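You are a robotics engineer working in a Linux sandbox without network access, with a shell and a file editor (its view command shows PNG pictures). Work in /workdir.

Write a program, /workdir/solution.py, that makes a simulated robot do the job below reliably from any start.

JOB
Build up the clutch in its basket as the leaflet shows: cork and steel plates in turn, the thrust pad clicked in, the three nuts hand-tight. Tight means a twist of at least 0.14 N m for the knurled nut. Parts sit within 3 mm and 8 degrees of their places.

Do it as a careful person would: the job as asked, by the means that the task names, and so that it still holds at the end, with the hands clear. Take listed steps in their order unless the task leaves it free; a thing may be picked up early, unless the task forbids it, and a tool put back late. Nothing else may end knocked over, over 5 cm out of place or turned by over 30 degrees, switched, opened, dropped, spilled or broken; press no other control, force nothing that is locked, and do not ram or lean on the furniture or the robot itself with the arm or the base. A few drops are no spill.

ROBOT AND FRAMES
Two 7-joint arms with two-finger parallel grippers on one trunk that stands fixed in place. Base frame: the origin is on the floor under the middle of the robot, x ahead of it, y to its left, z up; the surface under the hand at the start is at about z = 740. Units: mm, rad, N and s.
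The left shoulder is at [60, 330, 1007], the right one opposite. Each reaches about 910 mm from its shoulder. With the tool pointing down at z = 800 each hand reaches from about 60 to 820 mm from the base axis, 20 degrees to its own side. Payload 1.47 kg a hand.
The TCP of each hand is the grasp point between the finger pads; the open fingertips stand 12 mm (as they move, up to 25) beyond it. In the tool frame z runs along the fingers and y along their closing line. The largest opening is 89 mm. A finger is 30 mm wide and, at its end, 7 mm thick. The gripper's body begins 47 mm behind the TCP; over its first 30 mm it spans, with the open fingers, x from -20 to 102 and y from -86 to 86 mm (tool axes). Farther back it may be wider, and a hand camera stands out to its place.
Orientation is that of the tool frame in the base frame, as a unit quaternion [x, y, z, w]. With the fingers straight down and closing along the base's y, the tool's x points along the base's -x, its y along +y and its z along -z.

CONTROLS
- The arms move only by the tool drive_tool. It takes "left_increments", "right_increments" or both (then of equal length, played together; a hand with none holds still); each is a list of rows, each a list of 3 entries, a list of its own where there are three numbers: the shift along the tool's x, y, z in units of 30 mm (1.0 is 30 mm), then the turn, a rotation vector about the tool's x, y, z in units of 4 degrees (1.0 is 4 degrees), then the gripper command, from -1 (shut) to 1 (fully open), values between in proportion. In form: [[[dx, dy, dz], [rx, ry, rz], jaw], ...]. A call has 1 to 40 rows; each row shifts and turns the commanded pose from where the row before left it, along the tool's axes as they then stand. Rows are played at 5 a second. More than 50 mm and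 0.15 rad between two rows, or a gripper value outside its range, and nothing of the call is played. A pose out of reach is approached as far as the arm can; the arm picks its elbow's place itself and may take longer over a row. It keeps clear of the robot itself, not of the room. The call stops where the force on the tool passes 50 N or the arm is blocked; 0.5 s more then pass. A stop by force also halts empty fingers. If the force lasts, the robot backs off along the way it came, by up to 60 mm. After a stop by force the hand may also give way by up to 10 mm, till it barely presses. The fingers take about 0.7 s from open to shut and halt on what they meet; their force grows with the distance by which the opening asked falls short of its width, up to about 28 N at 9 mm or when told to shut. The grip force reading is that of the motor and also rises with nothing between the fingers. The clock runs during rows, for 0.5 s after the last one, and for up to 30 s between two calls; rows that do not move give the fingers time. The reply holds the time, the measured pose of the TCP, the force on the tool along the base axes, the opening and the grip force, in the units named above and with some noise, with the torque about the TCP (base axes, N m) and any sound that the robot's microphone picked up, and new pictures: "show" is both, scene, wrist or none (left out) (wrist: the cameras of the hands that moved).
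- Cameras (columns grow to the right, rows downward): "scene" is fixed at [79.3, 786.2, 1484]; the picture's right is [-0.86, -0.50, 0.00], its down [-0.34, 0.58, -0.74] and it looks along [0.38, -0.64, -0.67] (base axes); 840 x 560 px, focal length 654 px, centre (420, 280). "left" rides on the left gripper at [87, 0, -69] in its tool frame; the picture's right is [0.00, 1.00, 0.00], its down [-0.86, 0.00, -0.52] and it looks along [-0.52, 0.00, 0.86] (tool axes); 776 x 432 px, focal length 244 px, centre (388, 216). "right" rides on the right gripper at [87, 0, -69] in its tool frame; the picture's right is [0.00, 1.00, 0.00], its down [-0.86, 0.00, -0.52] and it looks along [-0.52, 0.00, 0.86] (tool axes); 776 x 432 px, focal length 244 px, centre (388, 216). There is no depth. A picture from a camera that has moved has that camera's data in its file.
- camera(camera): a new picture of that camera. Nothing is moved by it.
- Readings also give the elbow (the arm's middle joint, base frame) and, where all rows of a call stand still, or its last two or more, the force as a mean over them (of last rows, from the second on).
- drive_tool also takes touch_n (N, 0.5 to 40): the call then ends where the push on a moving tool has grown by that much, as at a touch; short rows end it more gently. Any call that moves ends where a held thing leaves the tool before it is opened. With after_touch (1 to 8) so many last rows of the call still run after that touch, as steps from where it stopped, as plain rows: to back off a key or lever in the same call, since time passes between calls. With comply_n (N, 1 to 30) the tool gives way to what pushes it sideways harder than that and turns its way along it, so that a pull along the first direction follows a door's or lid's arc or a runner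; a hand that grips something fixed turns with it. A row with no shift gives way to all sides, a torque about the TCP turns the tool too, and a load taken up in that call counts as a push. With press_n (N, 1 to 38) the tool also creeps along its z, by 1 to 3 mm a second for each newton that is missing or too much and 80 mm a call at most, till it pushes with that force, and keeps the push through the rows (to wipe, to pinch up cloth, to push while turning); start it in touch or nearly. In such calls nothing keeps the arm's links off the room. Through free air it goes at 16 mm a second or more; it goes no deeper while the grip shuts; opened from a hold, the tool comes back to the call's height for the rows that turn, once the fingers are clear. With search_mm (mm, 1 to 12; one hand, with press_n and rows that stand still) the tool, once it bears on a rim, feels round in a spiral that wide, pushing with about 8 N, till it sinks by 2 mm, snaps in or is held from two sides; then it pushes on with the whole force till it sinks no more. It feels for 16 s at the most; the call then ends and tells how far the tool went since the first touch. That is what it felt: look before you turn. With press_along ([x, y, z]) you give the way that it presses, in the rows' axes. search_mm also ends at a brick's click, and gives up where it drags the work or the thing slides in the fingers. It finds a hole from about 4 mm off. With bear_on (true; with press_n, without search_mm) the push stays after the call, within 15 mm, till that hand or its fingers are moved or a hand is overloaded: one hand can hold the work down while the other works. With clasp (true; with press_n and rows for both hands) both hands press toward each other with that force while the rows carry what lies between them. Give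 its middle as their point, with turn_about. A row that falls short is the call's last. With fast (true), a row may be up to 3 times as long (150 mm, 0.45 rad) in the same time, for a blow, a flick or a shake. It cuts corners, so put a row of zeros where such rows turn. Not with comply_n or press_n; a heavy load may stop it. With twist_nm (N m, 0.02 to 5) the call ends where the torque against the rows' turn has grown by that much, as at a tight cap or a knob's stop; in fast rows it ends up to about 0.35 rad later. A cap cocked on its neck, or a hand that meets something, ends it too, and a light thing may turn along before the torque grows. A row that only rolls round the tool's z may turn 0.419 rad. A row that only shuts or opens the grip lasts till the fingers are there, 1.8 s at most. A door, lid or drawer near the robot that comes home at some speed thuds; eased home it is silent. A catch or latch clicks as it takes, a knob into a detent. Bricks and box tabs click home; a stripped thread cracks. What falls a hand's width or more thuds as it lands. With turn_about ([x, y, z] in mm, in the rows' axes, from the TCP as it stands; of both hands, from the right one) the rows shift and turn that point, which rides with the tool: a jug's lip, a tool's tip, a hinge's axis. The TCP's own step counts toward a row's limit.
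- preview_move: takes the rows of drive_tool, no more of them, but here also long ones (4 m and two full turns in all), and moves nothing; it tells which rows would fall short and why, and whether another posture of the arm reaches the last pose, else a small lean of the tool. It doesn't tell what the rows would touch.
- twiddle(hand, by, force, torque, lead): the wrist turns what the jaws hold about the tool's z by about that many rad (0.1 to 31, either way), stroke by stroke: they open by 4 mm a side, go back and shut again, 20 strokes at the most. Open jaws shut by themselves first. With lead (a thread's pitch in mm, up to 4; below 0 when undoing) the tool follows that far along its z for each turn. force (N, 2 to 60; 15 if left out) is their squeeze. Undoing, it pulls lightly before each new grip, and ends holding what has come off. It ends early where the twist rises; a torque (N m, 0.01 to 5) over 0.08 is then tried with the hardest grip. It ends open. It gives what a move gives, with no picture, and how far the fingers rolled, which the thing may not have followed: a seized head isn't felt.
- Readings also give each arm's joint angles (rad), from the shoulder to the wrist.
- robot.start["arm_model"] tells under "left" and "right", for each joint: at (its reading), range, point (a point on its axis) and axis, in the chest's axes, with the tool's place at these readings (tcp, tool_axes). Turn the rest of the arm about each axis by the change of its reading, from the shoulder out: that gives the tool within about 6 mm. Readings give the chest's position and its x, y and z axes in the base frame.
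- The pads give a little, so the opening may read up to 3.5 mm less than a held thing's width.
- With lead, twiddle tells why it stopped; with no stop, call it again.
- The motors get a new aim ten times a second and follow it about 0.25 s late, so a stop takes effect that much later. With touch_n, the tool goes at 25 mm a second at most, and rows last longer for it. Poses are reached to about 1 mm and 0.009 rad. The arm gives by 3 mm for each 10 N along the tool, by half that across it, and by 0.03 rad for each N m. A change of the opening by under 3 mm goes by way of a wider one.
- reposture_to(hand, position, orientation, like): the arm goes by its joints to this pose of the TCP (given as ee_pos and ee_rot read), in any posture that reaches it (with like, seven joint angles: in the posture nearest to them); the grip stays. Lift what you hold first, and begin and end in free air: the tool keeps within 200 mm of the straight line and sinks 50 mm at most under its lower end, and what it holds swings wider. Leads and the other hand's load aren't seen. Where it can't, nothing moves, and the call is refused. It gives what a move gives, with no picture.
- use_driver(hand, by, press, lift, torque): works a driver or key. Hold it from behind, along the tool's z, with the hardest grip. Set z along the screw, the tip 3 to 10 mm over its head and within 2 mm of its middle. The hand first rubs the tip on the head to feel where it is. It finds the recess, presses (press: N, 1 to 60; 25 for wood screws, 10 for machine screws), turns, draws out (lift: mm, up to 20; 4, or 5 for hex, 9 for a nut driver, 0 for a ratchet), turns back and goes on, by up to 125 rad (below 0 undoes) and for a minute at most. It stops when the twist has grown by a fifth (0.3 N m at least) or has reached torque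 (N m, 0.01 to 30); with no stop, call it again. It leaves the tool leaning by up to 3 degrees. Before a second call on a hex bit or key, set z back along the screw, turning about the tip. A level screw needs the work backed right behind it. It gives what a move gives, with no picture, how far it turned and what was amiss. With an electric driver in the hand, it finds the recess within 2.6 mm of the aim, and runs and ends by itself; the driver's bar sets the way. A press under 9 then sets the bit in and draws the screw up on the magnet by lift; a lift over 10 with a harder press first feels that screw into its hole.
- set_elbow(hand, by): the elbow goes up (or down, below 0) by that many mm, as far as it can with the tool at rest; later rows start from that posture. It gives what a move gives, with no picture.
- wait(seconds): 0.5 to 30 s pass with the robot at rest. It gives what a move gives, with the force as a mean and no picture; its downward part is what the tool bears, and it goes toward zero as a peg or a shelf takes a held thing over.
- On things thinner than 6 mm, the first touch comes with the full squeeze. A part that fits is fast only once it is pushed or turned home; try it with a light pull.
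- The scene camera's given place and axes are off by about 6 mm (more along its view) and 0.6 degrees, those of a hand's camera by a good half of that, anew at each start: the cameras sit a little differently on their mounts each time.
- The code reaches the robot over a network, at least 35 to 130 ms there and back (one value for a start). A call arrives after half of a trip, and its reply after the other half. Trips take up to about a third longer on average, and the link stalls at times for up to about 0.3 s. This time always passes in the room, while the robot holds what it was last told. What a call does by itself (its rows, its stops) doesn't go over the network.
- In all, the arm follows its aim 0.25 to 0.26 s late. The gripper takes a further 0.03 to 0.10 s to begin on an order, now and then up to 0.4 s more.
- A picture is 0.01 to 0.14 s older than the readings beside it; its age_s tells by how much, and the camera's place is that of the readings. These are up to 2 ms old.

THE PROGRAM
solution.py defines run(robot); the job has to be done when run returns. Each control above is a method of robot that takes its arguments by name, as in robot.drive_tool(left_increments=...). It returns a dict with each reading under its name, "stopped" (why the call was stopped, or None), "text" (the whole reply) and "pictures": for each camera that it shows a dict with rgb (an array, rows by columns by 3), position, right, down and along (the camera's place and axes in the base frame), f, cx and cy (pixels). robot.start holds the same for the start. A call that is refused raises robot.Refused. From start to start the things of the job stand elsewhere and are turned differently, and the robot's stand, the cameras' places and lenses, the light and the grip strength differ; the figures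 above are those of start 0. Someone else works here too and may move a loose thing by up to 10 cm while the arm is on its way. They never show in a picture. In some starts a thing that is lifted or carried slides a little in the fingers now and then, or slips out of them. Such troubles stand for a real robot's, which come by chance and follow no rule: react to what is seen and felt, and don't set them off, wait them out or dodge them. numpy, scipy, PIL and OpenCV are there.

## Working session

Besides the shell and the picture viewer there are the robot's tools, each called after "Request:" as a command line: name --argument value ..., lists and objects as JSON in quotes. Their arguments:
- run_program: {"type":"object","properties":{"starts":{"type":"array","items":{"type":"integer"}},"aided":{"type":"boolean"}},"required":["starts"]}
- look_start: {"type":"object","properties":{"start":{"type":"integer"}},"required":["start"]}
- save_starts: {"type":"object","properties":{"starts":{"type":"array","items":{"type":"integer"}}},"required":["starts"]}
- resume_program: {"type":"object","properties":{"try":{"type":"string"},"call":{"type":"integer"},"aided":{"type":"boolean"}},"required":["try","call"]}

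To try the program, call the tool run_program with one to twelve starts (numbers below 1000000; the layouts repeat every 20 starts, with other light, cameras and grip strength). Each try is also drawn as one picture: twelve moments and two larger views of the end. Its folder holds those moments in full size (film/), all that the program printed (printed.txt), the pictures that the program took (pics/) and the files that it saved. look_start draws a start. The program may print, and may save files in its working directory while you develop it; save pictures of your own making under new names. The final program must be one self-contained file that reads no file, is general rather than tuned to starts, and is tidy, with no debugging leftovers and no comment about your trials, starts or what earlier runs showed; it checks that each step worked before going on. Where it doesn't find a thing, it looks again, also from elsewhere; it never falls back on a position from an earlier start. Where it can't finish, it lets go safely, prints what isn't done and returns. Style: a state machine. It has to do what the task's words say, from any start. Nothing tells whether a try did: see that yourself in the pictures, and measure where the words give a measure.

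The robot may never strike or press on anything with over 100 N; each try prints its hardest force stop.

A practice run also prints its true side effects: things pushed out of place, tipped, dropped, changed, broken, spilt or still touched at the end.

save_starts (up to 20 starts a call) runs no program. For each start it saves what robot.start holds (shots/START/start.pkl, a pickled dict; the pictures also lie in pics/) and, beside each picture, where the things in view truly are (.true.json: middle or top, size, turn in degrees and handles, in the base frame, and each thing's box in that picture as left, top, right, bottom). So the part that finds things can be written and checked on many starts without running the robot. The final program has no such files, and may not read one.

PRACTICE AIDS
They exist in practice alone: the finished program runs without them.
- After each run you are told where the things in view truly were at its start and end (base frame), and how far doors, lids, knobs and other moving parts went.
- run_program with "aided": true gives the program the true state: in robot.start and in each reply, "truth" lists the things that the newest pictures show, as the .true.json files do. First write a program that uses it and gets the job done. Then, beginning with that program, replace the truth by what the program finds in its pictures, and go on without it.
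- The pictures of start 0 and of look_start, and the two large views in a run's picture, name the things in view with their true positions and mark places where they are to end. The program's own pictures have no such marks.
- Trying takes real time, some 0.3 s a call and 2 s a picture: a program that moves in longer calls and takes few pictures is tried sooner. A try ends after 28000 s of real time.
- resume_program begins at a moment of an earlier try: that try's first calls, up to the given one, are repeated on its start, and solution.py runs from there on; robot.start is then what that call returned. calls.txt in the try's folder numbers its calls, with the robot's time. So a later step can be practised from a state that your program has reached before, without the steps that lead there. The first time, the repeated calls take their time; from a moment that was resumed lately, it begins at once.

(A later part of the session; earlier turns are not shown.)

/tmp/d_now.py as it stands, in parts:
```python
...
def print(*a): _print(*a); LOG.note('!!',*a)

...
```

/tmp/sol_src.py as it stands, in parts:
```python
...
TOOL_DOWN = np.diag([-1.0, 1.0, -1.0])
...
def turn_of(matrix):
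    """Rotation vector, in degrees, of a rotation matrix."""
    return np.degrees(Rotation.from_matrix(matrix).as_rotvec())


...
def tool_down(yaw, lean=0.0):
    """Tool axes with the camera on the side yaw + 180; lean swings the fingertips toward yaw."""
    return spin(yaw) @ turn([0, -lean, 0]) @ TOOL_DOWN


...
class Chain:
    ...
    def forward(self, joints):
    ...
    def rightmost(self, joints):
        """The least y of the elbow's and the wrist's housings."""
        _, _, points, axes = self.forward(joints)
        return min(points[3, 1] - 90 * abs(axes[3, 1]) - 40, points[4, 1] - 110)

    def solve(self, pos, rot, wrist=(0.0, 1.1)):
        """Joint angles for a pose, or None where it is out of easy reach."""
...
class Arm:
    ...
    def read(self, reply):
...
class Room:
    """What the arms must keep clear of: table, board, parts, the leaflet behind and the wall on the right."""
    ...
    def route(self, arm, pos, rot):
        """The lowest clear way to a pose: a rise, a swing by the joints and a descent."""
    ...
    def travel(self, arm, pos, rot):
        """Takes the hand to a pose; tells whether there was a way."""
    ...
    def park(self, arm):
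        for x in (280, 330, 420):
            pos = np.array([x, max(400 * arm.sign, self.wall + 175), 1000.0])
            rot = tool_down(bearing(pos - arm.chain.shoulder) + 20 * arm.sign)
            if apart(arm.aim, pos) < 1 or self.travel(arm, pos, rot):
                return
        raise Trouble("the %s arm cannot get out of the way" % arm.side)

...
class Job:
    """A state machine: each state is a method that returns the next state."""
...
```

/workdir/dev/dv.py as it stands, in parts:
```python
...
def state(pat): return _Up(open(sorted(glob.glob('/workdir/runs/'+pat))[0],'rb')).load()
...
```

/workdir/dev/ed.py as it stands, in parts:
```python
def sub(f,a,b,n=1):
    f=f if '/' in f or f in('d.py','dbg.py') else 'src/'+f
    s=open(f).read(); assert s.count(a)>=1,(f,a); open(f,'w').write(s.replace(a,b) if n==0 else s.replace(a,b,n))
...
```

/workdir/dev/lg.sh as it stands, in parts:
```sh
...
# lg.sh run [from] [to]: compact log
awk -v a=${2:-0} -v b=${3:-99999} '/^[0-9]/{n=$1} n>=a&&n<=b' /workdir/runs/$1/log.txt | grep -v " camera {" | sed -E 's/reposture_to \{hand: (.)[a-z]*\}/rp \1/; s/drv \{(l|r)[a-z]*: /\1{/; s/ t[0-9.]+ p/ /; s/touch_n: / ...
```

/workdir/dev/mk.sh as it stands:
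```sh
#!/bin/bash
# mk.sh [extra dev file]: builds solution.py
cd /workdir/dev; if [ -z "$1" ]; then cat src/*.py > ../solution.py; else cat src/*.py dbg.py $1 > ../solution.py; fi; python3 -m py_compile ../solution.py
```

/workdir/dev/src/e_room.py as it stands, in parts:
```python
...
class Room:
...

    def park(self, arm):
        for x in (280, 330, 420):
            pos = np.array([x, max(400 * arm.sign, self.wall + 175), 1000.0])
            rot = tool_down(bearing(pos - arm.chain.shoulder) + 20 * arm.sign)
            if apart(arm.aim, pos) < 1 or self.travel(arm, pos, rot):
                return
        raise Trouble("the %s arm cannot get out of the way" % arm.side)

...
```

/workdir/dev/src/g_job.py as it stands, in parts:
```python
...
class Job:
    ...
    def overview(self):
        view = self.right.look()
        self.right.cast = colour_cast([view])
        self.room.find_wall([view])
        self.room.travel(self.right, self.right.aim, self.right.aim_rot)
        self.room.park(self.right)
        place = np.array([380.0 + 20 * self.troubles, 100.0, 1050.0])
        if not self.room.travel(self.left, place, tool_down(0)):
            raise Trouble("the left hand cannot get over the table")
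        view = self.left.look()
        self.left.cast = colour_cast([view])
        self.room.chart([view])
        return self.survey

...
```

```bash
cd /workdir/dev; cat > q.py <<'E'
from dv import *
import copy
J=state('025_start173/st0001*.pk')
def sim_travel(room,arm,pos,rot):
    r=room.route(arm,pos,rot)
    if r is None: return False
    arm.aim,arm.aim_rot,arm.joints=np.array(pos),rot,r[2]; arm.pos,arm.rot=arm.aim,rot
    return True
Room.travel=sim_travel
for yaw in (0,10,-10,20,-20,30,-30,40,-40,-60):
    room,arm=J.room,copy.deepcopy(J.right)
    a=room.travel(arm,arm.aim,tool_down(yaw)); q=arm.joints.copy()
    try: room.park(arm); b=arm.aim
    except Trouble: b=None
    print(yaw,a,q,b)
# synthetic starts: random joint postures that hold the tool down at yaw 0
rng=np.random.default_rng(0); ch=J.right.chain
def ik(pos,j3,seed):
    q=seed.copy(); q[2]=j3; mv=[0,1,3,4,5,6]
    for _ in range(100):
        p,r,pts,ax=ch.forward(q); miss=np.r_[pos-p,300*np.radians(turn_of(TOOL_DOWN@r.T))]
        if np.linalg.norm(miss)<.1: return q if ((q>ch.limits[:,0])&(q<ch.limits[:,1])).all() else None
        s=np.vstack([np.cross(ax,p-pts).T,300*ax.T])[:,mv]; st=np.linalg.solve(s.T@s+100*np.eye(6),s.T@miss); q[mv]+=st*min(1,.3/abs(st).max())
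n=0; bad={'old':0,'new':0}
seeds=[J.right.joints,np.array([1.347,-0.639,-0.771,2.136,-0.431,1.503,-2.426]),np.array([-1.2,.5,1.5,1.7,-.5,1.3,2.9]),np.array([-1.1,-.6,.9,2.2,.5,1.4,2.5])]
while n<200:
    s=seeds[rng.integers(4)]; pos=np.array([rng.uniform(340,600),rng.uniform(-330,-40),rng.uniform(1000,1115)])
    q=ik(pos,s[2]*rng.uniform(.2,1.05),s)
    if q is None or ch.rightmost(q)<-590: continue
    n+=1
    for name,yaws in (('old',(0,)),('new',(0,-30,30))):
        arm=copy.deepcopy(J.right); arm.aim=arm.pos=pos; arm.joints=q; arm.aim_rot=arm.rot=TOOL_DOWN
        room=Room(min(ch.rightmost(q)-20,-470 if pos[1]>-140 else -530))
        a=any(room.travel(arm,arm.aim,tool_down(y)) for y in yaws)
        try: room.park(arm)
        except Trouble: bad[name]+=1; print(name,pos.round(),q,round(room.wall),a)
print(bad)
E
python3 q.py
```

```text
0 False [ 2.02 -0.72 -1.54  1.67 -0.72  1.51 -2.6 ] None
10 False [ 2.02 -0.72 -1.54  1.67 -0.72  1.51 -2.6 ] None
-10 True [ 0.03  0.14  0.02  1.72 -0.    1.29 -2.92] [ 280. -400. 1000.]
20 True [ 0.03  0.14  0.02  1.72 -0.    1.29  2.84] [ 280. -400. 1000.]
-20 True [ 0.03  0.14  0.02  1.72 -0.    1.29 -2.74] [ 280. -400. 1000.]
30 True [ 0.03  0.14  0.02  1.72 -0.    1.29  2.67] [ 280. -400. 1000.]
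-30 True [ 0.03  0.14  0.02  1.72 -0.    1.29 -2.57] [ 280. -400. 1000.]
40 True [ 0.03  0.14  0.02  1.72 -0.    1.29  2.49] [ 280. -400. 1000.]
-40 True [ 0.03  0.14  0.02  1.72 -0.    1.29 -2.39] [ 280. -400. 1000.]
-60 True [ 0.03  0.14  0.02  1.72 -0.    1.29 -2.04] [ 280. -400. 1000.]
old [ 356. -119. 1010.] [ 2.56 -1.62 -0.82  2.15 -1.15  2.21 -1.44] -571 False
new [ 356. -119. 1010.] [ 2.56 -1.62 -0.82  2.15 -1.15  2.21 -1.44] -571 False
old [ 490. -273. 1093.] [ 2.12 -1.2  -0.95  1.73 -1.04  2.07 -2.17] -596 False
new [ 490. -273. 1093.] [ 2.12 -1.2  -0.95  1.73 -1.04  2.07 -2.17] -596 False
old [ 597. -277. 1111.] [ 2.35 -0.91 -1.35  1.25 -0.97  1.93 -2.5 ] -539 False
new [ 597. -277. 1111.] [ 2.35 -0.91 -1.35  1.25 -0.97  1.93 -2.5 ] -539 False
old [ 554. -133. 1096.] [ 2.58 -0.96 -1.3   1.34 -1.    1.92 -2.17] -478 False
new [ 554. -133. 1096.] [ 2.58 -0.96 -1.3   1.34 -1.    1.92 -2.17] -478 False
old [ 593. -135. 1061.] [ 2.63 -1.   -1.41  1.28 -1.04  1.86 -2.24] -473 False
new [ 593. -135. 1061.] [ 2.63 -1.   -1.41  1.28 -1.04  1.86 -2.24] -473 False
old [ 590. -155. 1059.] [ 2.56 -0.99 -1.4   1.34 -1.02  1.84 -2.26] -530 False
new [ 590. -155. 1059.] [ 2.56 -0.99 -1.4   1.34 -1.02  1.84 -2.26] -530 False
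old [ 519. -160. 1013.] [ 2.35 -1.2  -1.18  1.76 -1.11  1.85 -2.03] -547 False
new [ 519. -160. 1013.] [ 2.35 -1.2  -1.18  1.76 -1.11  1.85 -2.03] -547 False
old [ 556. -178. 1110.] [ 2.47 -0.96 -1.24  1.36 -1.    1.96 -2.24] -530 False
new [ 556. -178. 1110.] [ 2.47 -0.96 -1.24  1.36 -1.    1.96 -2.24] -530 False
old [ 538.  -82. 1015.] [ 2.78 -1.47 -0.98  1.53 -1.47  2.16 -1.91] -496 False
new [ 538.  -82. 1015.] [ 2.78 -1.47 -0.98  1.53 -1.47  2.16 -1.91] -496 False
old [ 537.  -85. 1016.] [ 2.61 -1.14 -1.28  1.56 -1.13  1.83 -1.99] -483 False
new [ 537.  -85. 1016.] [ 2.61 -1.14 -1.28  1.56 -1.13  1.83 -1.99] -483 False
old [ 483.  -63. 1039.] [ 2.53 -0.96 -1.31  1.68 -0.92  1.72 -1.94] -490 False
new [ 483.  -63. 1039.] [ 2.53 -0.96 -1.31  1.68 -0.92  1.72 -1.94] -490 False
old [ 562. -299. 1033.] [ 2.02 -0.92 -1.34  1.68 -0.9   1.69 -2.46] -610 False
old [ 552. -291. 1100.] [ 2.28 -1.22 -0.99  1.48 -1.21  2.15 -2.3 ] -574 False
new [ 552. -291. 1100.] [ 2.28 -1.22 -0.99  1.48 -1.21  2.15 -2.3 ] -574 False
old [ 469. -226. 1096.] [ 2.21 -1.21 -0.92  1.77 -1.02  2.08 -2.03] -587 False
new [ 469. -226. 1096.] [ 2.21 -1.21 -0.92  1.77 -1.02  2.08 -2.03] -587 False
old [ 545.  -63. 1104.] [ 2.81 -0.95 -1.36  1.2  -1.03  1.95 -2.1 ] -470 False
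new [ 545.  -63. 1104.] [ 2.81 -0.95 -1.36  1.2  -1.03  1.95 -2.1 ] -470 False
old [ 521. -238. 1061.] [ 2.12 -1.03 -1.16  1.73 -0.95  1.83 -2.24] -587 False
new [ 521. -238. 1061.] [ 2.12 -1.03 -1.16  1.73 -0.95  1.83 -2.24] -587 False
old [ 582. -237. 1097.] [ 2.3  -0.68 -1.57  1.38 -0.69  1.72 -2.52] -544 False
new [ 582. -237. 1097.] [ 2.3  -0.68 -1.57  1.38 -0.69  1.72 -2.52] -544 False
old [ 500. -158. 1012.] [ 2.39 -1.33 -1.08  1.82 -1.19  1.97 -1.94] -565 False
new [ 500. -158. 1012.] [ 2.39 -1.33 -1.08  1.82 -1.19  1.97 -1.94] -565 False
old [ 362.  -79. 1091.] [ 1.96 -0.6  -0.92  1.96 -0.46  1.57 -2.01] -537 False
new [ 362.  -79. 1091.] [ 1.96 -0.6  -0.92  1.96 -0.46  1.57 -2.01] -537 False
old [ 529. -131. 1106.] [ 2.49 -0.87 -1.31  1.43 -0.88  1.86 -2.16] -496 False
new [ 529. -131. 1106.] [ 2.49 -0.87 -1.31  1.43 -0.88  1.86 -2.16] -496 False
old [ 540.  -67. 1045.] [ 2.64 -0.85 -1.52  1.46 -0.86  1.69 -2.12] -472 False
new [ 540.  -67. 1045.] [ 2.64 -0.85 -1.52  1.46 -0.86  1.69 -2.12] -472 False
old [ 578. -296. 1026.] [ 2.05 -0.78 -1.5   1.65 -0.77  1.57 -2.55] -599 False
old [ 457.  -49. 1038.] [ 2.68 -1.26 -1.08  1.7  -1.17  1.98 -1.74] -496 False
new [ 457.  -49. 1038.] [ 2.68 -1.26 -1.08  1.7  -1.17  1.98 -1.74] -496 False
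old [ 587. -269. 1010.] [ 2.32 -1.37 -1.1   1.59 -1.34  2.03 -2.28] -582 False
new [ 587. -269. 1010.] [ 2.32 -1.37 -1.1   1.59 -1.34  2.03 -2.28] -582 False
old [ 464.  -72. 1026.] [ 2.72 -1.47 -0.95  1.75 -1.33  2.16 -1.71] -514 False
new [ 464.  -72. 1026.] [ 2.72 -1.47 -0.95  1.75 -1.33  2.16 -1.71] -514 False
old [ 488. -167. 1062.] [ 2.35 -1.19 -1.05  1.75 -1.06  1.97 -1.98] -556 False
new [ 488. -167. 1062.] [ 2.35 -1.19 -1.05  1.75 -1.06  1.97 -1.98] -556 False
old [ 526. -110. 1028.] [ 2.49 -1.06 -1.29  1.63 -1.03  1.79 -2.03] -507 False
new [ 526. -110. 1028.] [ 2.49 -1.06 -1.29  1.63 -1.03  1.79 -2.03] -507 False
old [ 442. -148. 1020.] [ 2.37 -1.37 -0.99  1.97 -1.13  2.01 -1.79] -581 False
new [ 442. -148. 1020.] [ 2.37 -1.37 -0.99  1.97 -1.13  2.01 -1.79] -581 False
old [ 496. -126. 1114.] [ 2.57 -1.11 -1.04  1.49 -1.09  2.08 -1.97] -508 False
new [ 496. -126. 1114.] [ 2.57 -1.11 -1.04  1.49 -1.09  2.08 -1.97] -508 False
old [ 583. -317. 1112.] [ 2.41 -1.27 -0.9   1.29 -1.4   2.28 -2.41] -567 False
new [ 583. -317. 1112.] [ 2.41 -1.27 -0.9   1.29 -1.4   2.28 -2.41] -567 False
{'old': 30, 'new': 28}
```

```bash
cd /workdir/dev; cat > xe.py <<'E'

def run(robot):
    job=Job(robot); arm=job.right
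    print(arm.pos,arm.joints,robot.start['right_elbow'],arm.chain.rightmost(arm.joints))
    for by in (40,40,200):
        o=robot.set_elbow(hand='right',by=by); arm.read(o)
        print(by,o['t'],arm.pos,arm.joints,o['right_elbow'],round(arm.chain.rightmost(arm.joints)),o['stopped'],[l for l in o['text'].split('\n') if not l.startswith(('left','right','chest','t:'))])
E
./mk.sh xe.py
```

```text
(no output)
```

Request:
run_program --starts '[173,27,15]' --aided true

```text
start 173: the program ran to its end; ended at 4 s after 3 calls; force stops 0; side effects: none; picture: runs/029_start173/film.png
truly, at the start (base frame, mm): clutch basket middle [500.0, 70.0, 784.0], turned -90.0 degrees; thrust washer middle [558.0, 170.0, 762.0], turned -90.0 degrees; clutch hub middle [348.0, 70.0, 781.0], turned -70.0 degrees; cork plate middle [365.0, 260.0, 761.0], turned -60.0 degrees; steel plate middle [365.0, -120.0, 761.0], turned -78.0 degrees; cork plate middle [515.0, 260.0, 761.0], turned -63.0 degrees; steel plate middle [515.0, -120.0, 761.0], turned -107.0 degrees; cork plate middle [365.0, 400.0, 761.0], turned -57.0 degrees; steel plate middle [515.0, -260.0, 761.0], turned -40.0 degrees; cork plate middle [515.0, 400.0, 761.0], turned -61.0 degrees; pressure plate middle [365.0, -260.0, 769.0], turned -75.0 degrees; clutch spring middle [255.0, 88.0, 750.0], turned -174.0 degrees; clutch spring middle [403.0, -40.0, 762.0], turned 2.0 degrees; clutch spring middle [265.0, 207.0, 750.0], turned -152.0 degrees; thrust pad middle [260.0, -142.0, 747.0], turned -100.0 degrees; knurled nut middle [273.0, -217.0, 745.0], turned 76.0 degrees
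truly, at the end (base frame, mm): clutch basket middle [500.0, 70.0, 784.0], turned -90.0 degrees; thrust washer middle [558.0, 170.0, 762.0], turned -90.0 degrees; clutch hub middle [348.0, 70.0, 781.0], turned -70.0 degrees; cork plate middle [365.0, 260.0, 761.0], turned -60.0 degrees; steel plate middle [365.0, -120.0, 761.0], turned -78.0 degrees; cork plate middle [515.0, 260.0, 761.0], turned -63.0 degrees; steel plate middle [515.0, -120.0, 761.0], turned -107.0 degrees; cork plate middle [365.0, 400.0, 761.0], turned -57.0 degrees; steel plate middle [515.0, -260.0, 761.0], turned -40.0 degrees; cork plate middle [515.0, 400.0, 761.0], turned -61.0 degrees; pressure plate middle [365.0, -260.0, 769.0], turned -75.0 degrees; clutch spring middle [255.0, 88.0, 750.0], turned -174.0 degrees; clutch spring middle [403.0, -40.0, 762.0], turned 2.0 degrees; clutch spring middle [265.0, 207.0, 750.0], turned -152.0 degrees; thrust pad middle [260.0, -142.0, 747.0], turned -100.0 degrees; knurled nut middle [273.0, -217.0, 745.0], turned 76.0 degrees
[ 578.1 -305.  1021.1] [ 2.021 -0.717 -1.538  1.674 -0.719  1.513 -2.597] [191.9, -479.2, 1228.9] -579.0643260631391
40 1.1 [ 578.1 -305.2 1021.3] [ 2.04  -0.476 -1.73   1.698 -0.48   1.384 -2.754] [168.8, -433.7, 1264.2] -550 None []
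40 2.8 [ 578.1 -304.8 1021.4] [ 2.637 -0.162 -2.539  1.719 -0.096  1.288 -3.025] [150.4, -349.1, 1288.5] -477 None []
200 3.7 [ 578.1 -305.  1021. ] [ 2.635 -0.164 -2.538  1.719 -0.096  1.288 -3.023] [150.4, -349.1, 1288.5] -477 None []

start 27: the program ran to its end; ended at 3 s after 3 calls; force stops 0; side effects: none; picture: runs/029_start27/film.png
truly, at the start (base frame, mm): clutch basket middle [500.0, 70.0, 784.0], turned -90.0 degrees; thrust washer middle [558.0, 170.0, 762.0], turned -90.0 degrees; clutch hub middle [327.0, 44.0, 781.0], turned 169.0 degrees; cork plate middle [365.0, 260.0, 761.0], turned -60.0 degrees; steel plate middle [365.0, -120.0, 761.0], turned -78.0 degrees; cork plate middle [515.0, 260.0, 761.0], turned -63.0 degrees; steel plate middle [515.0, -120.0, 761.0], turned -107.0 degrees; cork plate middle [365.0, 400.0, 761.0], turned -57.0 degrees; steel plate middle [515.0, -260.0, 761.0], turned -40.0 degrees; cork plate middle [515.0, 400.0, 761.0], turned -61.0 degrees; pressure plate middle [370.0, -279.0, 763.0], turned 96.0 degrees; clutch spring middle [489.0, 162.0, 762.0], turned -152.0 degrees; clutch spring middle [603.0, 12.0, 750.0], turned 22.0 degrees; clutch spring middle [445.0, 157.0, 762.0], turned 171.0 degrees; thrust pad middle [632.0, -127.0, 751.0], turned -170.0 degrees; knurled nut middle [265.0, -74.0, 750.0], turned -82.0 degrees
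truly, at the end (base frame, mm): clutch basket middle [500.0, 70.0, 784.0], turned -90.0 degrees; thrust washer middle [558.0, 170.0, 762.0], turned -90.0 degrees; clutch hub middle [327.0, 44.0, 781.0], turned 169.0 degrees; cork plate middle [365.0, 260.0, 761.0], turned -60.0 degrees; steel plate middle [365.0, -120.0, 761.0], turned -78.0 degrees; cork plate middle [515.0, 260.0, 761.0], turned -63.0 degrees; steel plate middle [515.0, -120.0, 761.0], turned -107.0 degrees; cork plate middle [365.0, 400.0, 761.0], turned -57.0 degrees; steel plate middle [515.0, -260.0, 761.0], turned -40.0 degrees; cork plate middle [515.0, 400.0, 761.0], turned -61.0 degrees; pressure plate middle [370.0, -279.0, 763.0], turned 96.0 degrees; clutch spring middle [489.0, 162.0, 762.0], turned -152.0 degrees; clutch spring middle [603.0, 12.0, 750.0], turned 22.0 degrees; clutch spring middle [445.0, 157.0, 762.0], turned 171.0 degrees; thrust pad middle [632.0, -127.0, 751.0], turned -170.0 degrees; knurled nut middle [265.0, -74.0, 750.0], turned -82.0 degrees
[ 571.3 -310.3 1006.4] [-1.169  0.541  1.494  1.758 -0.55   1.372 -2.71 ] [170.7, -449.2, 1255.2] -565.2366631567462
40 1.7 [ 570.9 -310.4 1006.4] [-0.461  0.134  0.531  1.787 -0.072  1.239 -3.053] [148.5, -343.5, 1291.0] -473 None []
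40 2.6 [ 570.9 -310.6 1006.1] [-0.463  0.134  0.534  1.787 -0.072  1.239 -3.051] [148.5, -343.5, 1291.0] -473 None []
200 3.4 [ 570.9 -310.6 1006.1] [-0.463  0.134  0.534  1.787 -0.072  1.239 -3.051] [148.5, -343.5, 1291.0] -473 None []

start 15: the program ran to its end; ended at 3 s after 3 calls; force stops 0; side effects: none; picture: runs/029_start15/film.png
truly, at the start (base frame, mm): clutch basket middle [458.0, 75.0, 784.0], turned -90.0 degrees; thrust washer middle [516.0, 175.0, 762.0], turned -90.0 degrees; clutch hub middle [306.0, 75.0, 781.0], turned -70.0 degrees; cork plate middle [323.0, 265.0, 761.0], turned -60.0 degrees; steel plate middle [323.0, -115.0, 761.0], turned -78.0 degrees; cork plate middle [473.0, 265.0, 761.0], turned -63.0 degrees; steel plate middle [473.0, -115.0, 761.0], turned -107.0 degrees; cork plate middle [324.0, 405.0, 761.0], turned -57.0 degrees; steel plate middle [473.0, -255.0, 761.0], turned -40.0 degrees; cork plate middle [474.0, 405.0, 761.0], turned -61.0 degrees; pressure plate middle [261.0, -333.0, 757.0], turned 138.0 degrees; clutch spring middle [223.0, -3.0, 747.0], turned -110.0 degrees; thrust pad middle [428.0, 158.0, 759.0], turned -2.0 degrees; knurled nut middle [270.0, -17.0, 757.0], turned -90.0 degrees; knurled nut middle [256.0, -221.0, 757.0], turned 54.0 degrees; knurled nut middle [234.0, -80.0, 751.0], turned -161.0 degrees
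truly, at the end (base frame, mm): clutch basket middle [458.0, 75.0, 784.0], turned -90.0 degrees; thrust washer middle [516.0, 175.0, 762.0], turned -90.0 degrees; clutch hub middle [306.0, 75.0, 781.0], turned -70.0 degrees; cork plate middle [323.0, 265.0, 761.0], turned -60.0 degrees; steel plate middle [323.0, -115.0, 761.0], turned -78.0 degrees; cork plate middle [473.0, 265.0, 761.0], turned -63.0 degrees; steel plate middle [473.0, -115.0, 761.0], turned -107.0 degrees; cork plate middle [324.0, 405.0, 761.0], turned -57.0 degrees; steel plate middle [473.0, -255.0, 761.0], turned -40.0 degrees; cork plate middle [474.0, 405.0, 761.0], turned -61.0 degrees; pressure plate middle [261.0, -333.0, 757.0], turned 138.0 degrees; clutch spring middle [223.0, -3.0, 747.0], turned -110.0 degrees; thrust pad middle [428.0, 158.0, 759.0], turned -2.0 degrees; knurled nut middle [270.0, -17.0, 757.0], turned -90.0 degrees; knurled nut middle [256.0, -221.0, 757.0], turned 54.0 degrees; knurled nut middle [234.0, -80.0, 751.0], turned -161.0 degrees
[ 395.3 -240.8 1092.5] [ 1.208 -0.616 -0.668  2.087 -0.365  1.562 -2.503] [42.3, -468.6, 1271.4] -576.0487701247765
40 1.1 [ 395.3 -240.7 1092.3] [ 0.897 -0.51  -0.473  2.098 -0.225  1.508 -2.651] [15.2, -426.2, 1286.5] -543 None []
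40 2.2 [ 395.3 -240.8 1092.4] [ 0.649 -0.464 -0.295  2.103 -0.131  1.487 -2.747] [0.6, -392.1, 1289.4] -517 None []
200 3.0 [ 395.3 -240.8 1092.5] [ 0.651 -0.464 -0.295  2.103 -0.131  1.487 -2.747] [2.7, -393.7, 1293.1] -517 None []
```

```bash
cd /workdir/dev; cat > e.py <<'E'
from ed import *
sub('src/e_room.py','''    def park(self, arm):
''','''    def tuck_in(self, arm):
        """Brings the elbow up over the line from the shoulder to the hand, away from the wall."""
        for _ in range(2):
            if any(self.travel(arm, arm.aim, tool_down(yaw)) for yaw in (0, -30)):
                return
            arm.read(arm.robot.set_elbow(hand=arm.side, by=150))

    def park(self, arm):
''')
sub('src/g_job.py','''        self.room.travel(self.right, self.right.aim, self.right.aim_rot)
''','''        self.room.tuck_in(self.right)
''')
E
cat ed.py; python3 e.py; grep -n "tuck_in" src/*.py; for r in 167 170 171 175 179; do echo "== $r"; grep -n "^# !!" ../runs/025_start$r/log.txt | cut -c1-150; done; for r in 160 162 164 165 167 169 170 171 175 176 179; do echo -n "$r: "; grep "twist_nm" ../runs/025_start$r/log.txt | grep -c "torque\|twist" ; done; grep "twist_nm" ../runs/025_start179/log.txt | cut -c1-330 | tail -22
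```

```text
def sub(f,a,b,n=1):
    f=f if '/' in f or f in('d.py','dbg.py') else 'src/'+f
    s=open(f).read(); assert s.count(a)>=1,(f,a); open(f,'w').write(s.replace(a,b) if n==0 else s.replace(a,b,n))
def between(f,a,b,new):
    """replace from a up to (not including) b"""
    f='src/'+f; s=open(f).read(); i=s.index(a); j=s.index(b,i+1); open(f,'w').write(s[:i]+new+s[j:])
src/e_room.py:165:    def tuck_in(self, arm):
src/g_job.py:154:        self.room.tuck_in(self.right)
== 167
778:# !! Trouble: the thrust pad did not stay in the fingers
872:# !! Trouble: the thrust pad has been moved
1180:# !! Trouble: the spring stays 4 mm over its seat
1201:# !! Trouble: the spring stays 4 mm over its seat
1256:# !! Trouble: the spring stays 6 mm over its seat
1275:# !! Trouble: the spring stays 6 mm over its seat
1347:# !! Trouble: the nut offers no grip within reach
1829:# !! The clutch is built up.
== 170
705:# !! Trouble: the right arm was stopped on its way
848:# !! Trouble: the thrust pad is not where it was seen
1620:# !! The clutch is built up.
== 171
785:# !! Trouble: the spring is not where it was seen
955:# !! Trouble: the spring did not stay in the fingers
1479:# !! The clutch is built up.
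== 175
718:# !! Trouble: the thrust pad is not where it was seen
1570:# !! The clutch is built up.
== 179
517:# !! Trouble: the right arm was stopped on its way
1539:# !! The clutch is built up.
160: 27
162: 27
164: 27
165: 27
167: 27
169: 27
170: 29
171: 27
175: 27
176: 27
179: 27
857 drv {left: 14,twist_nm: 0.17} t1127.0 p[500.4,91.3,864.5] ypr[-0.8,-0.2,-0.2] f[0.7,-2.3,0.1] w18.8 tq[-0.05,-0.11,0.01] j7 -2.588
863 drv {left: 14,twist_nm: 0.17} t1137.1 p[501.0,91.5,864.4] ypr[0.5,0.1,0.0] f[0.5,0.1,0.0] w19.0 tq[0.04,0.01,0.01] j7 -2.562
871 drv {left: 14,twist_nm: 0.17} t1149.1 p[500.3,91.6,864.6] ypr[68.9,0.0,0.3] f[-0.8,0.1,0.0] w18.4 tq[-0.02,-0.03,-0.08] j7 -1.395 | stopped in row 12 (left hand): the torque grew by the amount asked; the commanded pose is now the measured one
880 drv {left: 26,twist_nm: 0.17} t1158.1 p[499.6,91.6,865.5] ypr[126.0,0.2,0.2] f[0.3,-0.6,-0.7] w18.5 tq[0.02,0.0,-0.05] j7 -0.421 | stopped in row 5 (left hand): the torque grew by the amount asked; the commanded pose is now the measured one
1012 drv {left: 7,twist_nm: 0.17} t1322.6 p[481.7,59.1,873.4] ypr[-7.3,0.0,0.2] f[-0.4,-0.1,0.8] w18.9 tq[-0.02,0.05,0.03] j7 -2.627
1020 drv {left: 14,twist_nm: 0.17} t1334.2 p[482.3,59.1,865.1] ypr[-3.9,0.0,-0.1] f[0.2,-0.3,-0.4] w18.6 tq[0.02,0.01,-0.02] j7 -2.578
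1026 drv {left: 14,twist_nm: 0.17} t1344.4 p[482.3,59.3,865.1] ypr[-4.7,-0.1,0.0] f[1.7,-0.6,0.7] w18.7 tq[0.02,0.02,-0.02] j7 -2.574
1032 drv {left: 14,twist_nm: 0.17} t1354.6 p[482.8,59.3,865.3] ypr[-4.8,-0.2,-0.2] f[1.3,-1.3,3.0] w18.2 tq[0.02,-0.02,-0.03] j7 -2.585
1039 drv {left: 14,twist_nm: 0.17} t1365.8 p[482.6,58.9,865.0] ypr[-4.9,0.1,0.1] f[-0.2,0.9,2.7] w18.3 tq[0.0,0.04,0.0] j7 -2.588
1047 drv {left: 14,twist_nm: 0.17} t1377.5 p[482.5,59.1,864.7] ypr[-5.4,-0.2,0.1] f[1.1,-0.6,0.6] w18.5 tq[0.0,0.0,0.0] j7 -2.583
1055 drv {left: 14,twist_nm: 0.17} t1389.1 p[482.5,59.4,864.4] ypr[-4.0,0.0,-0.2] f[-0.6,-1.5,0.9] w18.8 tq[-0.02,-0.03,0.01] j7 -2.559
1061 drv {left: 14,twist_nm: 0.17} t1398.7 p[482.6,59.8,864.4] ypr[81.1,-0.2,0.0] f[-0.8,1.5,-0.3] w18.5 tq[0.04,0.02,-0.15] j7 -1.119 | stopped in row 11 (left hand): the torque grew by the amount asked; the commanded pose is now the measured one
1070 drv {left: 26,twist_nm: 0.17} t1406.8 p[482.3,59.6,864.7] ypr[137.9,-0.1,0.1] f[0.1,-0.5,-0.3] w18.3 tq[-0.04,0.03,-0.06] j7 -0.154 | stopped in row 3 (left hand): the torque grew by the amount asked; the commanded pose is now the measured one
1143 drv {left: 7,twist_nm: 0.17} t1503.5 p[518.3,60.2,872.7] ypr[-5.5,-0.2,-0.2] f[2.5,-1.2,1.3] w18.8 tq[-0.05,-0.01,0.01] j7 -2.597
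1151 drv {left: 13,twist_nm: 0.17} t1515.0 p[519.1,59.8,864.3] ypr[0.3,-0.1,-0.1] f[0.8,-0.7,0.4] w18.7 tq[0.0,0.02,-0.01] j7 -2.494
1159 drv {left: 13,twist_nm: 0.17} t1526.2 p[517.2,60.1,864.7] ypr[0.0,0.2,-0.1] f[-0.2,-1.7,3.7] w18.7 tq[-0.02,-0.01,0.03] j7 -2.505
1165 drv {left: 13,twist_nm: 0.17} t1535.9 p[517.6,60.2,864.6] ypr[0.3,-0.2,-0.1] f[3.1,-2.4,0.0] w18.9 tq[-0.15,-0.09,0.02] j7 -2.496
1173 drv {left: 13,twist_nm: 0.17} t1547.6 p[518.8,59.9,864.5] ypr[1.0,-0.1,0.1] f[-0.5,1.9,2.9] w18.7 tq[-0.01,0.02,-0.02] j7 -2.48
1179 drv {left: 13,twist_nm: 0.17} t1557.5 p[518.5,59.4,865.3] ypr[0.3,0.2,0.0] f[-0.3,-0.3,2.9] w18.6 tq[0.07,-0.01,-0.04] j7 -2.494
1185 drv {left: 13,twist_nm: 0.17} t1567.2 p[518.4,60.0,864.4] ypr[0.6,0.1,0.0] f[-1.5,0.7,0.5] w18.2 tq[0.08,0.06,0.02] j7 -2.489
1191 drv {left: 13,twist_nm: 0.17} t1577.0 p[518.1,59.6,864.3] ypr[47.5,-0.3,0.0] f[-0.1,1.6,0.5] w18.4 tq[0.08,0.06,-0.07] j7 -1.686 | stopped in row 13 (left hand): the torque grew by the amount asked; the commanded pose is now the measured one
1200 drv {left: 26,twist_nm: 0.17} t1585.5 p[517.8,60.4,864.5] ypr[131.0,0.0,-0.3] f[0.5,1.4,-0.7] w18.6 tq[0.06,-0.03,-0.06] j7 -0.284 | stopped in row 4 (left hand): the torque grew by the amount asked; the commanded pose is now the measured one
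```

```bash
cd /workdir/dev; awk 'NR>=1130&&NR<=1352' ../runs/025_start167/log.txt | grep -v " camera {" | sed -E 's/reposture_to \{hand: (.)[a-z]*\}/rp \1/; s/drv \{(l|r)[a-z]*: /\1{/; s/ t[0-9.]+ p/ /; s/touch_n: /T/; s/ypr//; s/press_along: \[[^]]*\]//; s/turn_about: \[[^]]*\]//' | cut -c1-200
```

```text
# == choose step 13 call 884 
# == examine step 13 call 884 
885 l{1} [481.5,37.9,888.2] [-120.5,-0.3,0.0] f[0.9,-1.1,0.4] w88.3
886 l{1} [481.9,38.1,890.7] [-120.5,-0.3,0.0] f[0.1,0.4,-1.3] w88.3
887 rp l [599.9,37.3,890.8] [-90.3,-0.2,0.0] f[0.1,0.4,0.8] w88.3
888 l{2} [600.3,37.0,846.5] [-90.5,-0.1,0.2] f[0.8,0.1,0.1] w88.3
890 l{1} [600.2,37.0,861.8] [-90.5,-0.1,0.2] f[0.0,-1.0,0.6] w88.3
891 rp l [606.4,7.8,860.6] [149.6,-0.1,0.1] f[-0.8,0.7,-0.2] w88.3
892 l{2} [606.1,8.8,820.8] [149.6,-0.1,0.1] f[0.3,-0.2,0.5] w88.3
894 l{2} [607.0,8.1,860.8] [149.6,-0.1,0.1] f[0.1,0.7,0.6] w88.3
895 rp l [577.3,-0.0,861.0] [29.5,0.0,-0.1] f[0.7,0.6,0.6] w88.3
896 l{1} [577.1,-1.3,846.7] [29.7,0.0,-0.1] f[1.1,-0.1,1.0] w88.3
# measure_small spring [603.2, 11.4, 740.2] yaw 0.0 tilt 0.0
# == approach step 13 call 897 
898 l{1} [577.5,-0.2,859.3] [29.7,0.0,-0.1] f[0.3,-0.6,0.0] w88.3
899 rp l [600.5,15.8,860.0] [120.0,-0.2,0.1] f[-0.8,-0.2,0.3] w88.3
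900 l{2} [600.8,14.9,807.5] [119.9,-0.2,0.1] f[0.3,0.2,0.0] w88.3
# == grasp step 13 call 901 cost 0.0 ready True grounded False
902 l{1} [600.9,14.8,807.7] [119.9,-0.3,0.0] f[0.0,-0.2,0.4] w27.1
903 l{3,T3.0} [600.4,15.1,794.1] [119.9,-0.3,0.0] f[0.7,0.2,0.0] w27.1
904 l{1} [600.3,15.2,794.5] [119.9,-0.3,0.0] f[0.2,0.3,0.0] w27.1
905 l{4,T3.0} [600.7,15.9,778.6] [119.9,-0.3,0.0] f[0.3,-0.2,-0.3] w27.1
906 l{1} [600.7,15.9,778.7] [119.9,-0.3,0.0] f[-0.2,0.0,0.1] w27.1
907 l{2} [600.8,15.9,778.7] [119.9,-0.3,0.0] f[0.7,0.2,0.5] w13.8
# grasp-pic
909 l{2} [601.4,15.8,786.9] [119.9,-0.3,0.0] f[0.1,-0.3,-0.6] w13.8
910 l{3} [600.5,15.1,818.8] [119.9,-0.3,0.0] f[-0.2,0.2,1.1] w13.8
# == carry step 13 call 910 
911 l{2} [601.0,15.2,860.7] [119.9,-0.3,0.0] f[-0.1,-0.5,-0.7] w13.8
912 rp l [514.6,61.4,903.4] [150.1,-0.1,0.1] f[0.1,-0.3,0.3] w13.8
# == sight_in step 13 call 912 
# == lower step 13 call 913 
914 l{1} [514.9,61.1,903.4] [150.0,-0.1,0.1] f[-0.4,0.2,-0.5] w13.8
915 l{3,T3.0} [514.1,61.2,889.6] [149.9,-0.1,0.1] f[0.4,-0.3,0.1] w13.8
916 l{1} [514.1,61.0,889.4] [150.0,-0.1,0.1] f[0.5,0.5,-0.6] w13.8
917 l{1} [515.5,61.5,889.2] [150.0,-0.1,0.1] f[0.9,-0.5,-0.3] w13.8
918 l{1} [514.6,61.8,889.3] [150.0,-0.1,0.1] f[0.3,0.0,0.1] w13.8
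# == seat step 13 call 918 
919 l{8,T4} [514.5,61.9,860.1] [150.0,-0.1,0.1] f[0.3,-0.1,1.7] w13.8 | stopped in row 8 (left hand): TOUCH
920 l{2,T6} [514.6,61.9,860.1] [150.0,-0.1,0.1] f[0.5,-0.3,1.1] w13.8 | stopped in row 2 (left hand): TOUCH
921 l{2,press_n: 10,,search_mm: 3} [512.2,62.3,860.8] [149.1,1.2,-0.3] f[1.0,0.6,0.5] w13.8 | the left tool went since the first touch: [-2.7, 0.3, 0.8] | stopped in row 2 (left hand): it sank and bea
922 rp l [512.4,62.3,860.7] [149.1,1.2,-0.3] f[0.7,0.0,-0.1] w13.8
923 l{40,press_n: 8,,} [513.8,62.2,860.2] [149.3,1.4,-0.5] f[-0.6,2.8,8.1] w13.8
924 rp l [513.8,62.3,860.6] [149.3,1.3,-0.5] f[1.5,0.5,1.5] w13.8
# !! Trouble: the spring stays 4 mm over its seat
# == recover step 13 call 924 
925 rp l [513.8,62.3,860.7] [149.3,1.3,-0.5] f[0.5,-0.5,-0.6] w13.8
926 l{3} [513.4,61.5,895.1] [149.3,1.3,-0.5] f[0.5,0.2,0.6] w13.8
# == carry step 13 call 926 
927 l{1} [514.2,62.3,920.1] [149.3,1.3,-0.5] f[0.7,0.1,-0.6] w13.8
928 rp l [514.6,61.3,920.7] [149.7,-0.1,0.1] f[-0.1,0.6,-0.2] w13.8
929 l{1} [514.8,61.3,903.3] [149.7,0.0,0.1] f[0.2,0.9,0.1] w13.8
# == sight_in step 13 call 929 
# == lower step 13 call 930 
931 l{1} [514.5,61.6,902.6] [149.7,-0.1,0.1] f[0.8,0.0,-0.7] w13.8
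932 l{3,T3.0} [514.5,62.5,889.2] [149.7,-0.1,0.1] f[-0.4,-0.9,0.0] w13.8
933 l{1} [514.6,62.3,889.1] [149.7,-0.1,0.1] f[-0.9,-0.2,0.2] w13.8
# == seat step 13 call 933 
934 l{8,T4} [514.2,61.8,860.1] [149.7,-0.1,0.1] f[0.3,0.6,0.9] w13.8 | stopped in row 8 (left hand): TOUCH
935 l{2,T6} [514.3,61.7,860.1] [149.7,-0.1,0.1] f[-0.2,-0.1,0.7] w13.8 | stopped in row 2 (left hand): TOUCH
936 l{2,press_n: 10,,search_mm: 3} [516.2,61.2,859.4] [150.0,-0.8,-0.2] f[-4.3,2.1,9.9] w13.8 | the left tool went since the first touch: [1.8, -0.4, -0.3]
937 rp l [515.3,61.0,859.9] [150.1,-0.8,-0.2] f[-0.7,0.3,2.8] w13.8
938 l{40,press_n: 8,,} [516.7,61.3,859.6] [149.7,-1.1,0.0] f[-2.5,1.2,7.4] w13.8
939 rp l [516.5,61.3,859.9] [149.9,-1.1,0.0] f[-0.4,0.5,1.7] w13.8
# !! Trouble: the spring stays 4 mm over its seat
# == recover step 13 call 939 
940 rp l [516.5,61.3,859.9] [149.8,-1.1,0.0] f[-0.8,-0.2,0.5] w13.8
941 l{3} [516.5,61.2,894.7] [149.8,-0.9,0.0] f[0.6,0.0,-0.6] w13.8
# == set_down step 13 call 941 
942 l{1} [514.7,61.2,918.9] [149.8,-1.1,0.0] f[-0.4,1.0,0.0] w13.8
943 rp l [370.4,-120.9,920.8] [0.0,0.0,0.1] f[-0.6,-0.2,-0.9] w13.8
944 l{4} [369.5,-119.6,820.8] [0.0,0.0,0.2] f[-0.7,-0.8,0.6] w13.8
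# == put step 13 call 944 
945 l{7,T2} [369.3,-121.0,790.7] [0.0,0.0,0.2] f[0.2,0.6,0.9] w13.8 | stopped in row 7 (left hand): TOUCH
946 l{3} [369.3,-121.1,790.7] [0.0,0.0,0.2] f[-0.6,0.0,0.2] w20.8
947 l{2} [370.3,-121.1,796.4] [0.0,0.0,0.1] f[-0.6,-0.3,0.1] w20.8
948 l{3} [370.1,-121.0,836.0] [0.1,0.0,0.1] f[-0.7,-1.1,0.5] w20.8
# == choose step 13 call 948 
# == examine step 13 call 948 
949 l{1} [370.0,-121.5,835.6] [0.0,0.0,0.1] f[-0.1,-0.1,0.4] w88.5
950 rp l [357.5,-121.5,828.2] [4.1,0.0,0.2] f[-0.1,-0.4,0.7] w88.5
952 rp l [370.0,-127.3,828.0] [124.1,0.1,-0.1] f[-0.5,-0.6,-0.9] w88.5
954 rp l [369.0,-113.6,829.0] [-116.0,0.1,0.1] f[-0.3,-0.7,-0.7] w88.5
# measure_small spring [365.4, -121.7, 752.2] yaw 0.0 tilt 0.0
# == approach step 13 call 955 
956 rp l [365.5,-116.8,818.1] [90.1,0.2,0.0] f[-0.3,0.2,0.0] w88.5
# == grasp step 13 call 957 cost 0.0 ready True grounded False
958 l{1} [365.5,-116.8,818.2] [90.2,0.2,0.0] f[0.7,0.4,-0.1] w26.3
959 l{3,T3.0} [365.9,-116.3,804.8] [90.2,0.2,0.0] f[-0.1,-0.3,0.6] w26.3
960 l{1} [365.7,-116.6,804.8] [90.2,0.2,0.0] f[0.1,1.4,-0.9] w26.3
961 l{4,T3.0} [365.1,-116.8,788.4] [90.2,0.2,0.0] f[0.0,-0.6,0.5] w26.3
962 l{1} [365.1,-116.7,788.6] [90.2,0.2,0.0] f[-0.1,0.2,0.0] w26.3
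963 l{2} [365.1,-116.8,788.6] [90.2,0.2,0.0] f[0.3,0.9,0.4] w13.4
# grasp-pic
965 l{2} [365.7,-115.8,796.2] [90.2,0.2,0.0] f[1.0,-0.5,-0.4] w13.4
966 l{3} [366.3,-117.4,829.2] [90.2,0.2,0.0] f[-0.4,-0.8,0.0] w13.4
# == carry step 13 call 966 
967 l{2} [365.1,-116.4,861.0] [90.2,0.2,0.0] f[-0.3,0.6,-0.2] w13.4
968 rp l [514.5,60.3,901.4] [150.0,0.1,-0.3] f[0.4,-0.1,0.3] w13.4
# == sight_in step 13 call 968 
# == lower step 13 call 969 
970 l{1} [515.1,61.3,901.3] [150.0,0.1,-0.3] f[0.5,0.0,-0.4] w13.4
971 l{3,T3.0} [515.4,61.2,887.1] [150.0,0.1,-0.3] f[0.5,0.0,-0.5] w13.4
972 l{1} [515.5,61.2,887.4] [150.0,0.1,-0.3] f[0.8,-0.2,-0.5] w13.4
973 l{1} [514.2,61.8,887.3] [150.0,0.1,-0.3] f[-0.7,0.5,-0.3] w13.4
974 l{1} [514.4,61.8,887.3] [150.0,0.1,-0.3] f[0.4,-0.3,-0.1] w13.4
# == seat step 13 call 974 
975 l{8,T4} [515.3,61.1,860.3] [150.0,0.1,-0.3] f[-0.7,-0.2,0.7] w13.4 | stopped in row 8 (left hand): TOUCH
976 l{2,T6} [515.5,61.0,860.2] [150.0,0.1,-0.3] f[-1.0,-0.1,0.9] w13.4 | stopped in row 2 (left hand): TOUCH
977 l{2,press_n: 10,,search_mm: 3} [512.8,62.4,860.7] [149.6,1.5,-0.1] f[1.7,-1.0,0.9] w13.4 | the left tool went since the first touch: [-2.8, 1.5, 0.8] | stopped in row 2 (left hand): it sank and be
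978 rp l [513.0,62.3,860.7] [149.6,1.5,-0.1] f[0.2,-0.7,0.5] w13.4
979 l{40,press_n: 8,,} [514.4,62.4,859.9] [149.5,1.7,-0.1] f[-1.7,0.7,8.4] w13.4
980 rp l [514.2,62.3,860.4] [149.6,1.7,0.0] f[-1.0,-0.2,2.8] w13.4
# !! Trouble: the spring stays 6 mm over its seat
# == recover step 13 call 980 
981 rp l [514.2,62.2,860.6] [149.6,1.7,0.0] f[-0.9,-0.4,1.0] w13.4
982 l{3} [514.9,62.1,895.2] [149.5,1.7,0.0] f[0.3,-0.2,-0.1] w13.4
# == carry step 13 call 982 
983 rp l [514.8,61.0,901.3] [150.1,0.1,0.1] f[0.0,-0.5,0.2] w13.4
# == sight_in step 13 call 983 
# == lower step 13 call 984 
985 l{1} [514.9,61.1,901.5] [150.1,0.1,0.1] f[-0.4,0.5,0.3] w13.4
986 l{3,T3.0} [514.9,61.2,887.7] [150.1,0.1,0.1] f[0.0,-0.1,-0.1] w13.4
987 l{1} [514.8,61.3,887.2] [150.1,0.1,0.1] f[0.9,-0.3,0.7] w13.4
# == seat step 13 call 987 
988 l{8,T4} [515.4,61.3,860.2] [150.1,0.0,0.1] f[-0.3,0.6,1.1] w13.4 | stopped in row 8 (left hand): TOUCH
989 l{2,T6} [515.5,61.2,860.2] [150.1,0.1,0.1] f[-0.1,-0.4,1.3] w13.4 | stopped in row 2 (left hand): TOUCH
990 l{2,press_n: 10,,search_mm: 3} [516.7,61.3,859.5] [149.1,-0.4,0.1] f[-6.7,1.3,8.7] w13.4 | the left tool went since the first touch: [1.2, 0.1, -0.3]
991 rp l [516.1,61.3,859.9] [149.0,-0.4,0.1] f[-1.1,-0.4,1.7] w13.4
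992 l{40,press_n: 8,,} [516.5,61.6,859.7] [149.0,-0.4,0.3] f[-4.4,2.4,7.8] w13.4
993 rp l [516.4,61.6,860.0] [149.0,-0.4,0.3] f[-1.7,0.3,1.2] w13.4
# !! Trouble: the spring stays 6 mm over its seat
# == recover step 13 call 993 
994 rp l [516.3,61.6,860.2] [149.0,-0.4,0.3] f[-0.4,0.3,0.8] w13.4
995 l{3} [515.1,60.1,895.1] [149.0,-0.3,0.3] f[0.0,-1.2,0.1] w13.4
# == set_down step 13 call 995 
996 rp l [370.0,-120.4,891.0] [0.2,0.0,0.1] f[-0.4,-0.9,0.2] w13.4
997 l{3} [368.9,-121.0,819.5] [-0.2,0.0,0.1] f[-0.6,0.5,-0.6] w13.4
# == put step 13 call 997 
998 l{7,T2} [369.6,-121.0,788.4] [-0.2,0.0,0.1] f[-0.1,0.1,1.6] w13.4 | stopped in row 7 (left hand): TOUCH
999 l{3} [369.6,-121.0,788.4] [-0.2,0.0,0.1] f[0.1,-0.3,-0.2] w20.9
1000 l{2} [369.7,-121.2,795.1] [-0.2,0.0,0.1] f[0.0,0.1,-0.2] w20.9
1001 l{3} [369.8,-119.7,834.0] [-0.2,-0.1,0.1] f[0.5,-1.0,0.5] w20.9
# == choose step 13 call 1001 
# == examine step 13 call 1001 
1002 l{1} [369.8,-119.7,834.0] [-0.2,0.0,0.1] f[0.6,0.4,0.2] w88.8
1003 rp l [357.9,-120.7,828.4] [4.2,0.0,0.1] f[0.3,-0.1,-0.9] w88.8
1005 rp l [369.5,-127.0,828.1] [124.2,0.3,0.0] f[-0.1,0.1,0.4] w88.8
1007 rp l [368.7,-114.0,828.7] [-115.9,0.2,0.1] f[0.9,0.0,-0.9] w88.8
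# measure_small spring [366.0, -121.5, 752.2] yaw 0.0 tilt 0.0
# == approach step 13 call 1008 
1009 rp l [365.7,-116.6,818.6] [90.0,0.1,-0.1] f[-0.1,-0.3,0.6] w88.8
# == grasp step 13 call 1010 cost 0.0 ready True grounded False
1011 l{1} [365.9,-116.5,818.6] [90.0,0.1,-0.1] f[0.1,1.1,0.0] w26.4
1012 l{3,T3.0} [366.8,-116.7,804.4] [90.0,0.1,-0.1] f[0.2,0.8,-0.1] w26.4
1013 l{1} [366.7,-116.7,804.6] [90.0,0.1,-0.1] f[-0.4,0.0,-0.1] w26.4
1014 l{4,T3.0} [366.2,-117.0,788.2] [90.0,0.1,-0.1] f[0.0,1.8,-0.3] w26.4
1015 l{1} [366.2,-117.0,788.3] [90.0,0.1,-0.1] f[0.2,-0.4,-0.2] w26.4
1016 l{1} [366.2,-117.0,788.4] [90.0,0.1,-0.1] f[-0.7,0.3,1.1] w26.4
1017 l{1} [365.9,-115.6,788.4] [90.0,0.1,-0.1] f[-0.2,-0.4,0.2] w26.4
1018 l{2} [365.9,-115.6,788.4] [90.0,0.1,-0.1] f[0.2,0.3,-0.1] w13.8
# grasp-pic
1020 l{2} [365.8,-115.2,796.7] [90.0,0.1,-0.1] f[0.1,-0.1,0.1] w13.8
1021 l{3} [364.9,-114.4,829.9] [90.0,0.1,-0.1] f[-0.5,0.9,-0.5] w13.8
# == carry step 13 call 1021 
1022 l{2} [364.7,-114.8,861.0] [90.0,0.1,-0.1] f[-0.1,-0.4,0.2] w13.8
1023 rp l [522.4,55.1,901.6] [-50.1,0.1,0.0] f[-0.2,0.0,0.0] w13.8
# == sight_in step 13 call 1023 
# == lower step 13 call 1024 
1025 l{1} [522.3,55.1,901.3] [-50.2,0.1,0.0] f[0.5,0.5,0.9] w13.8
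1026 l{3,T3.0} [521.9,54.0,887.7] [-50.2,0.1,0.0] f[-0.5,-0.1,0.3] w13.8
1027 l{1} [522.1,54.1,888.1] [-50.2,0.1,0.0] f[-0.1,0.8,-0.2] w13.8
1028 l{1} [522.1,55.8,887.0] [-50.2,0.1,0.0] f[-0.6,0.8,0.3] w13.8
# == seat step 13 call 1028 
1029 l{8,T4} [522.4,55.5,853.4] [-50.2,0.1,0.0] f[-0.7,-0.1,1.1] w13.8 | stopped in row 8 (left hand): TOUCH
1030 l{3} [522.4,55.4,853.5] [-50.2,0.1,0.0] f[0.6,0.1,0.1] w20.8
1031 l{2} [521.5,55.7,859.3] [-50.2,0.1,0.0] f[-0.4,-1.5,0.3] w20.8
1032 l{2} [521.8,57.1,888.2] [-50.2,0.2,-0.1] f[-0.4,-0.3,-1.5] w20.8
# == inspect step 13 call 1032 
1033 l{1} [522.0,56.9,888.6] [-50.2,0.1,0.0] f[0.3,0.0,-0.5] w88.5
1034 rp l [482.2,38.4,888.5] [-120.8,0.1,0.1] f[-0.2,0.3,0.6] w88.5
1036 rp l [518.6,100.9,888.2] [59.5,0.1,-0.1] f[-0.7,0.3,-0.3] w88.5
# follow True [500.7, 69.2, 752.7] yaw 30.0 tilt 0.0 [500.9, 69.0, 789.6] yaw 30.6 tilt 0.0
# is_down True
# == choose step 14 call 1037 
# == examine step 14 call 1037 
1038 l{1} [518.6,100.8,888.2] [59.6,0.1,-0.1] f[1.2,-0.4,0.5] w88.5
1039 rp l [262.9,-40.2,819.4] [-0.2,0.1,0.0] f[0.0,-1.0,0.0] w88.5
1041 rp l [276.0,-46.8,819.4] [120.0,-0.1,0.2] f[-0.4,0.2,0.5] w88.5
1043 rp l [276.1,-33.4,819.0] [-120.3,-0.1,0.1] f[0.0,-0.4,0.2] w88.5
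# measure_small nut [275.5, -42.5, 740.4] yaw 0.0 tilt 0.0
# == approach step 14 call 1044 
# !! Trouble: the nut offers no grip within reach
# == recover step 14 call 1044 
1045 rp l [276.1,-33.5,819.1] [-120.3,-0.1,0.1] f[-0.5,-1.1,-0.1] w88.5
1046 l{1} [276.1,-33.5,819.1] [-120.3,-0.1,0.1] f[0.1,-0.6,0.4] w88.5
1047 l{6} [276.1,-33.2,894.9] [-120.3,-0.2,0.1] f[0.1,0.1,-0.6] w88.5
# == survey step 14 call 1047 
```

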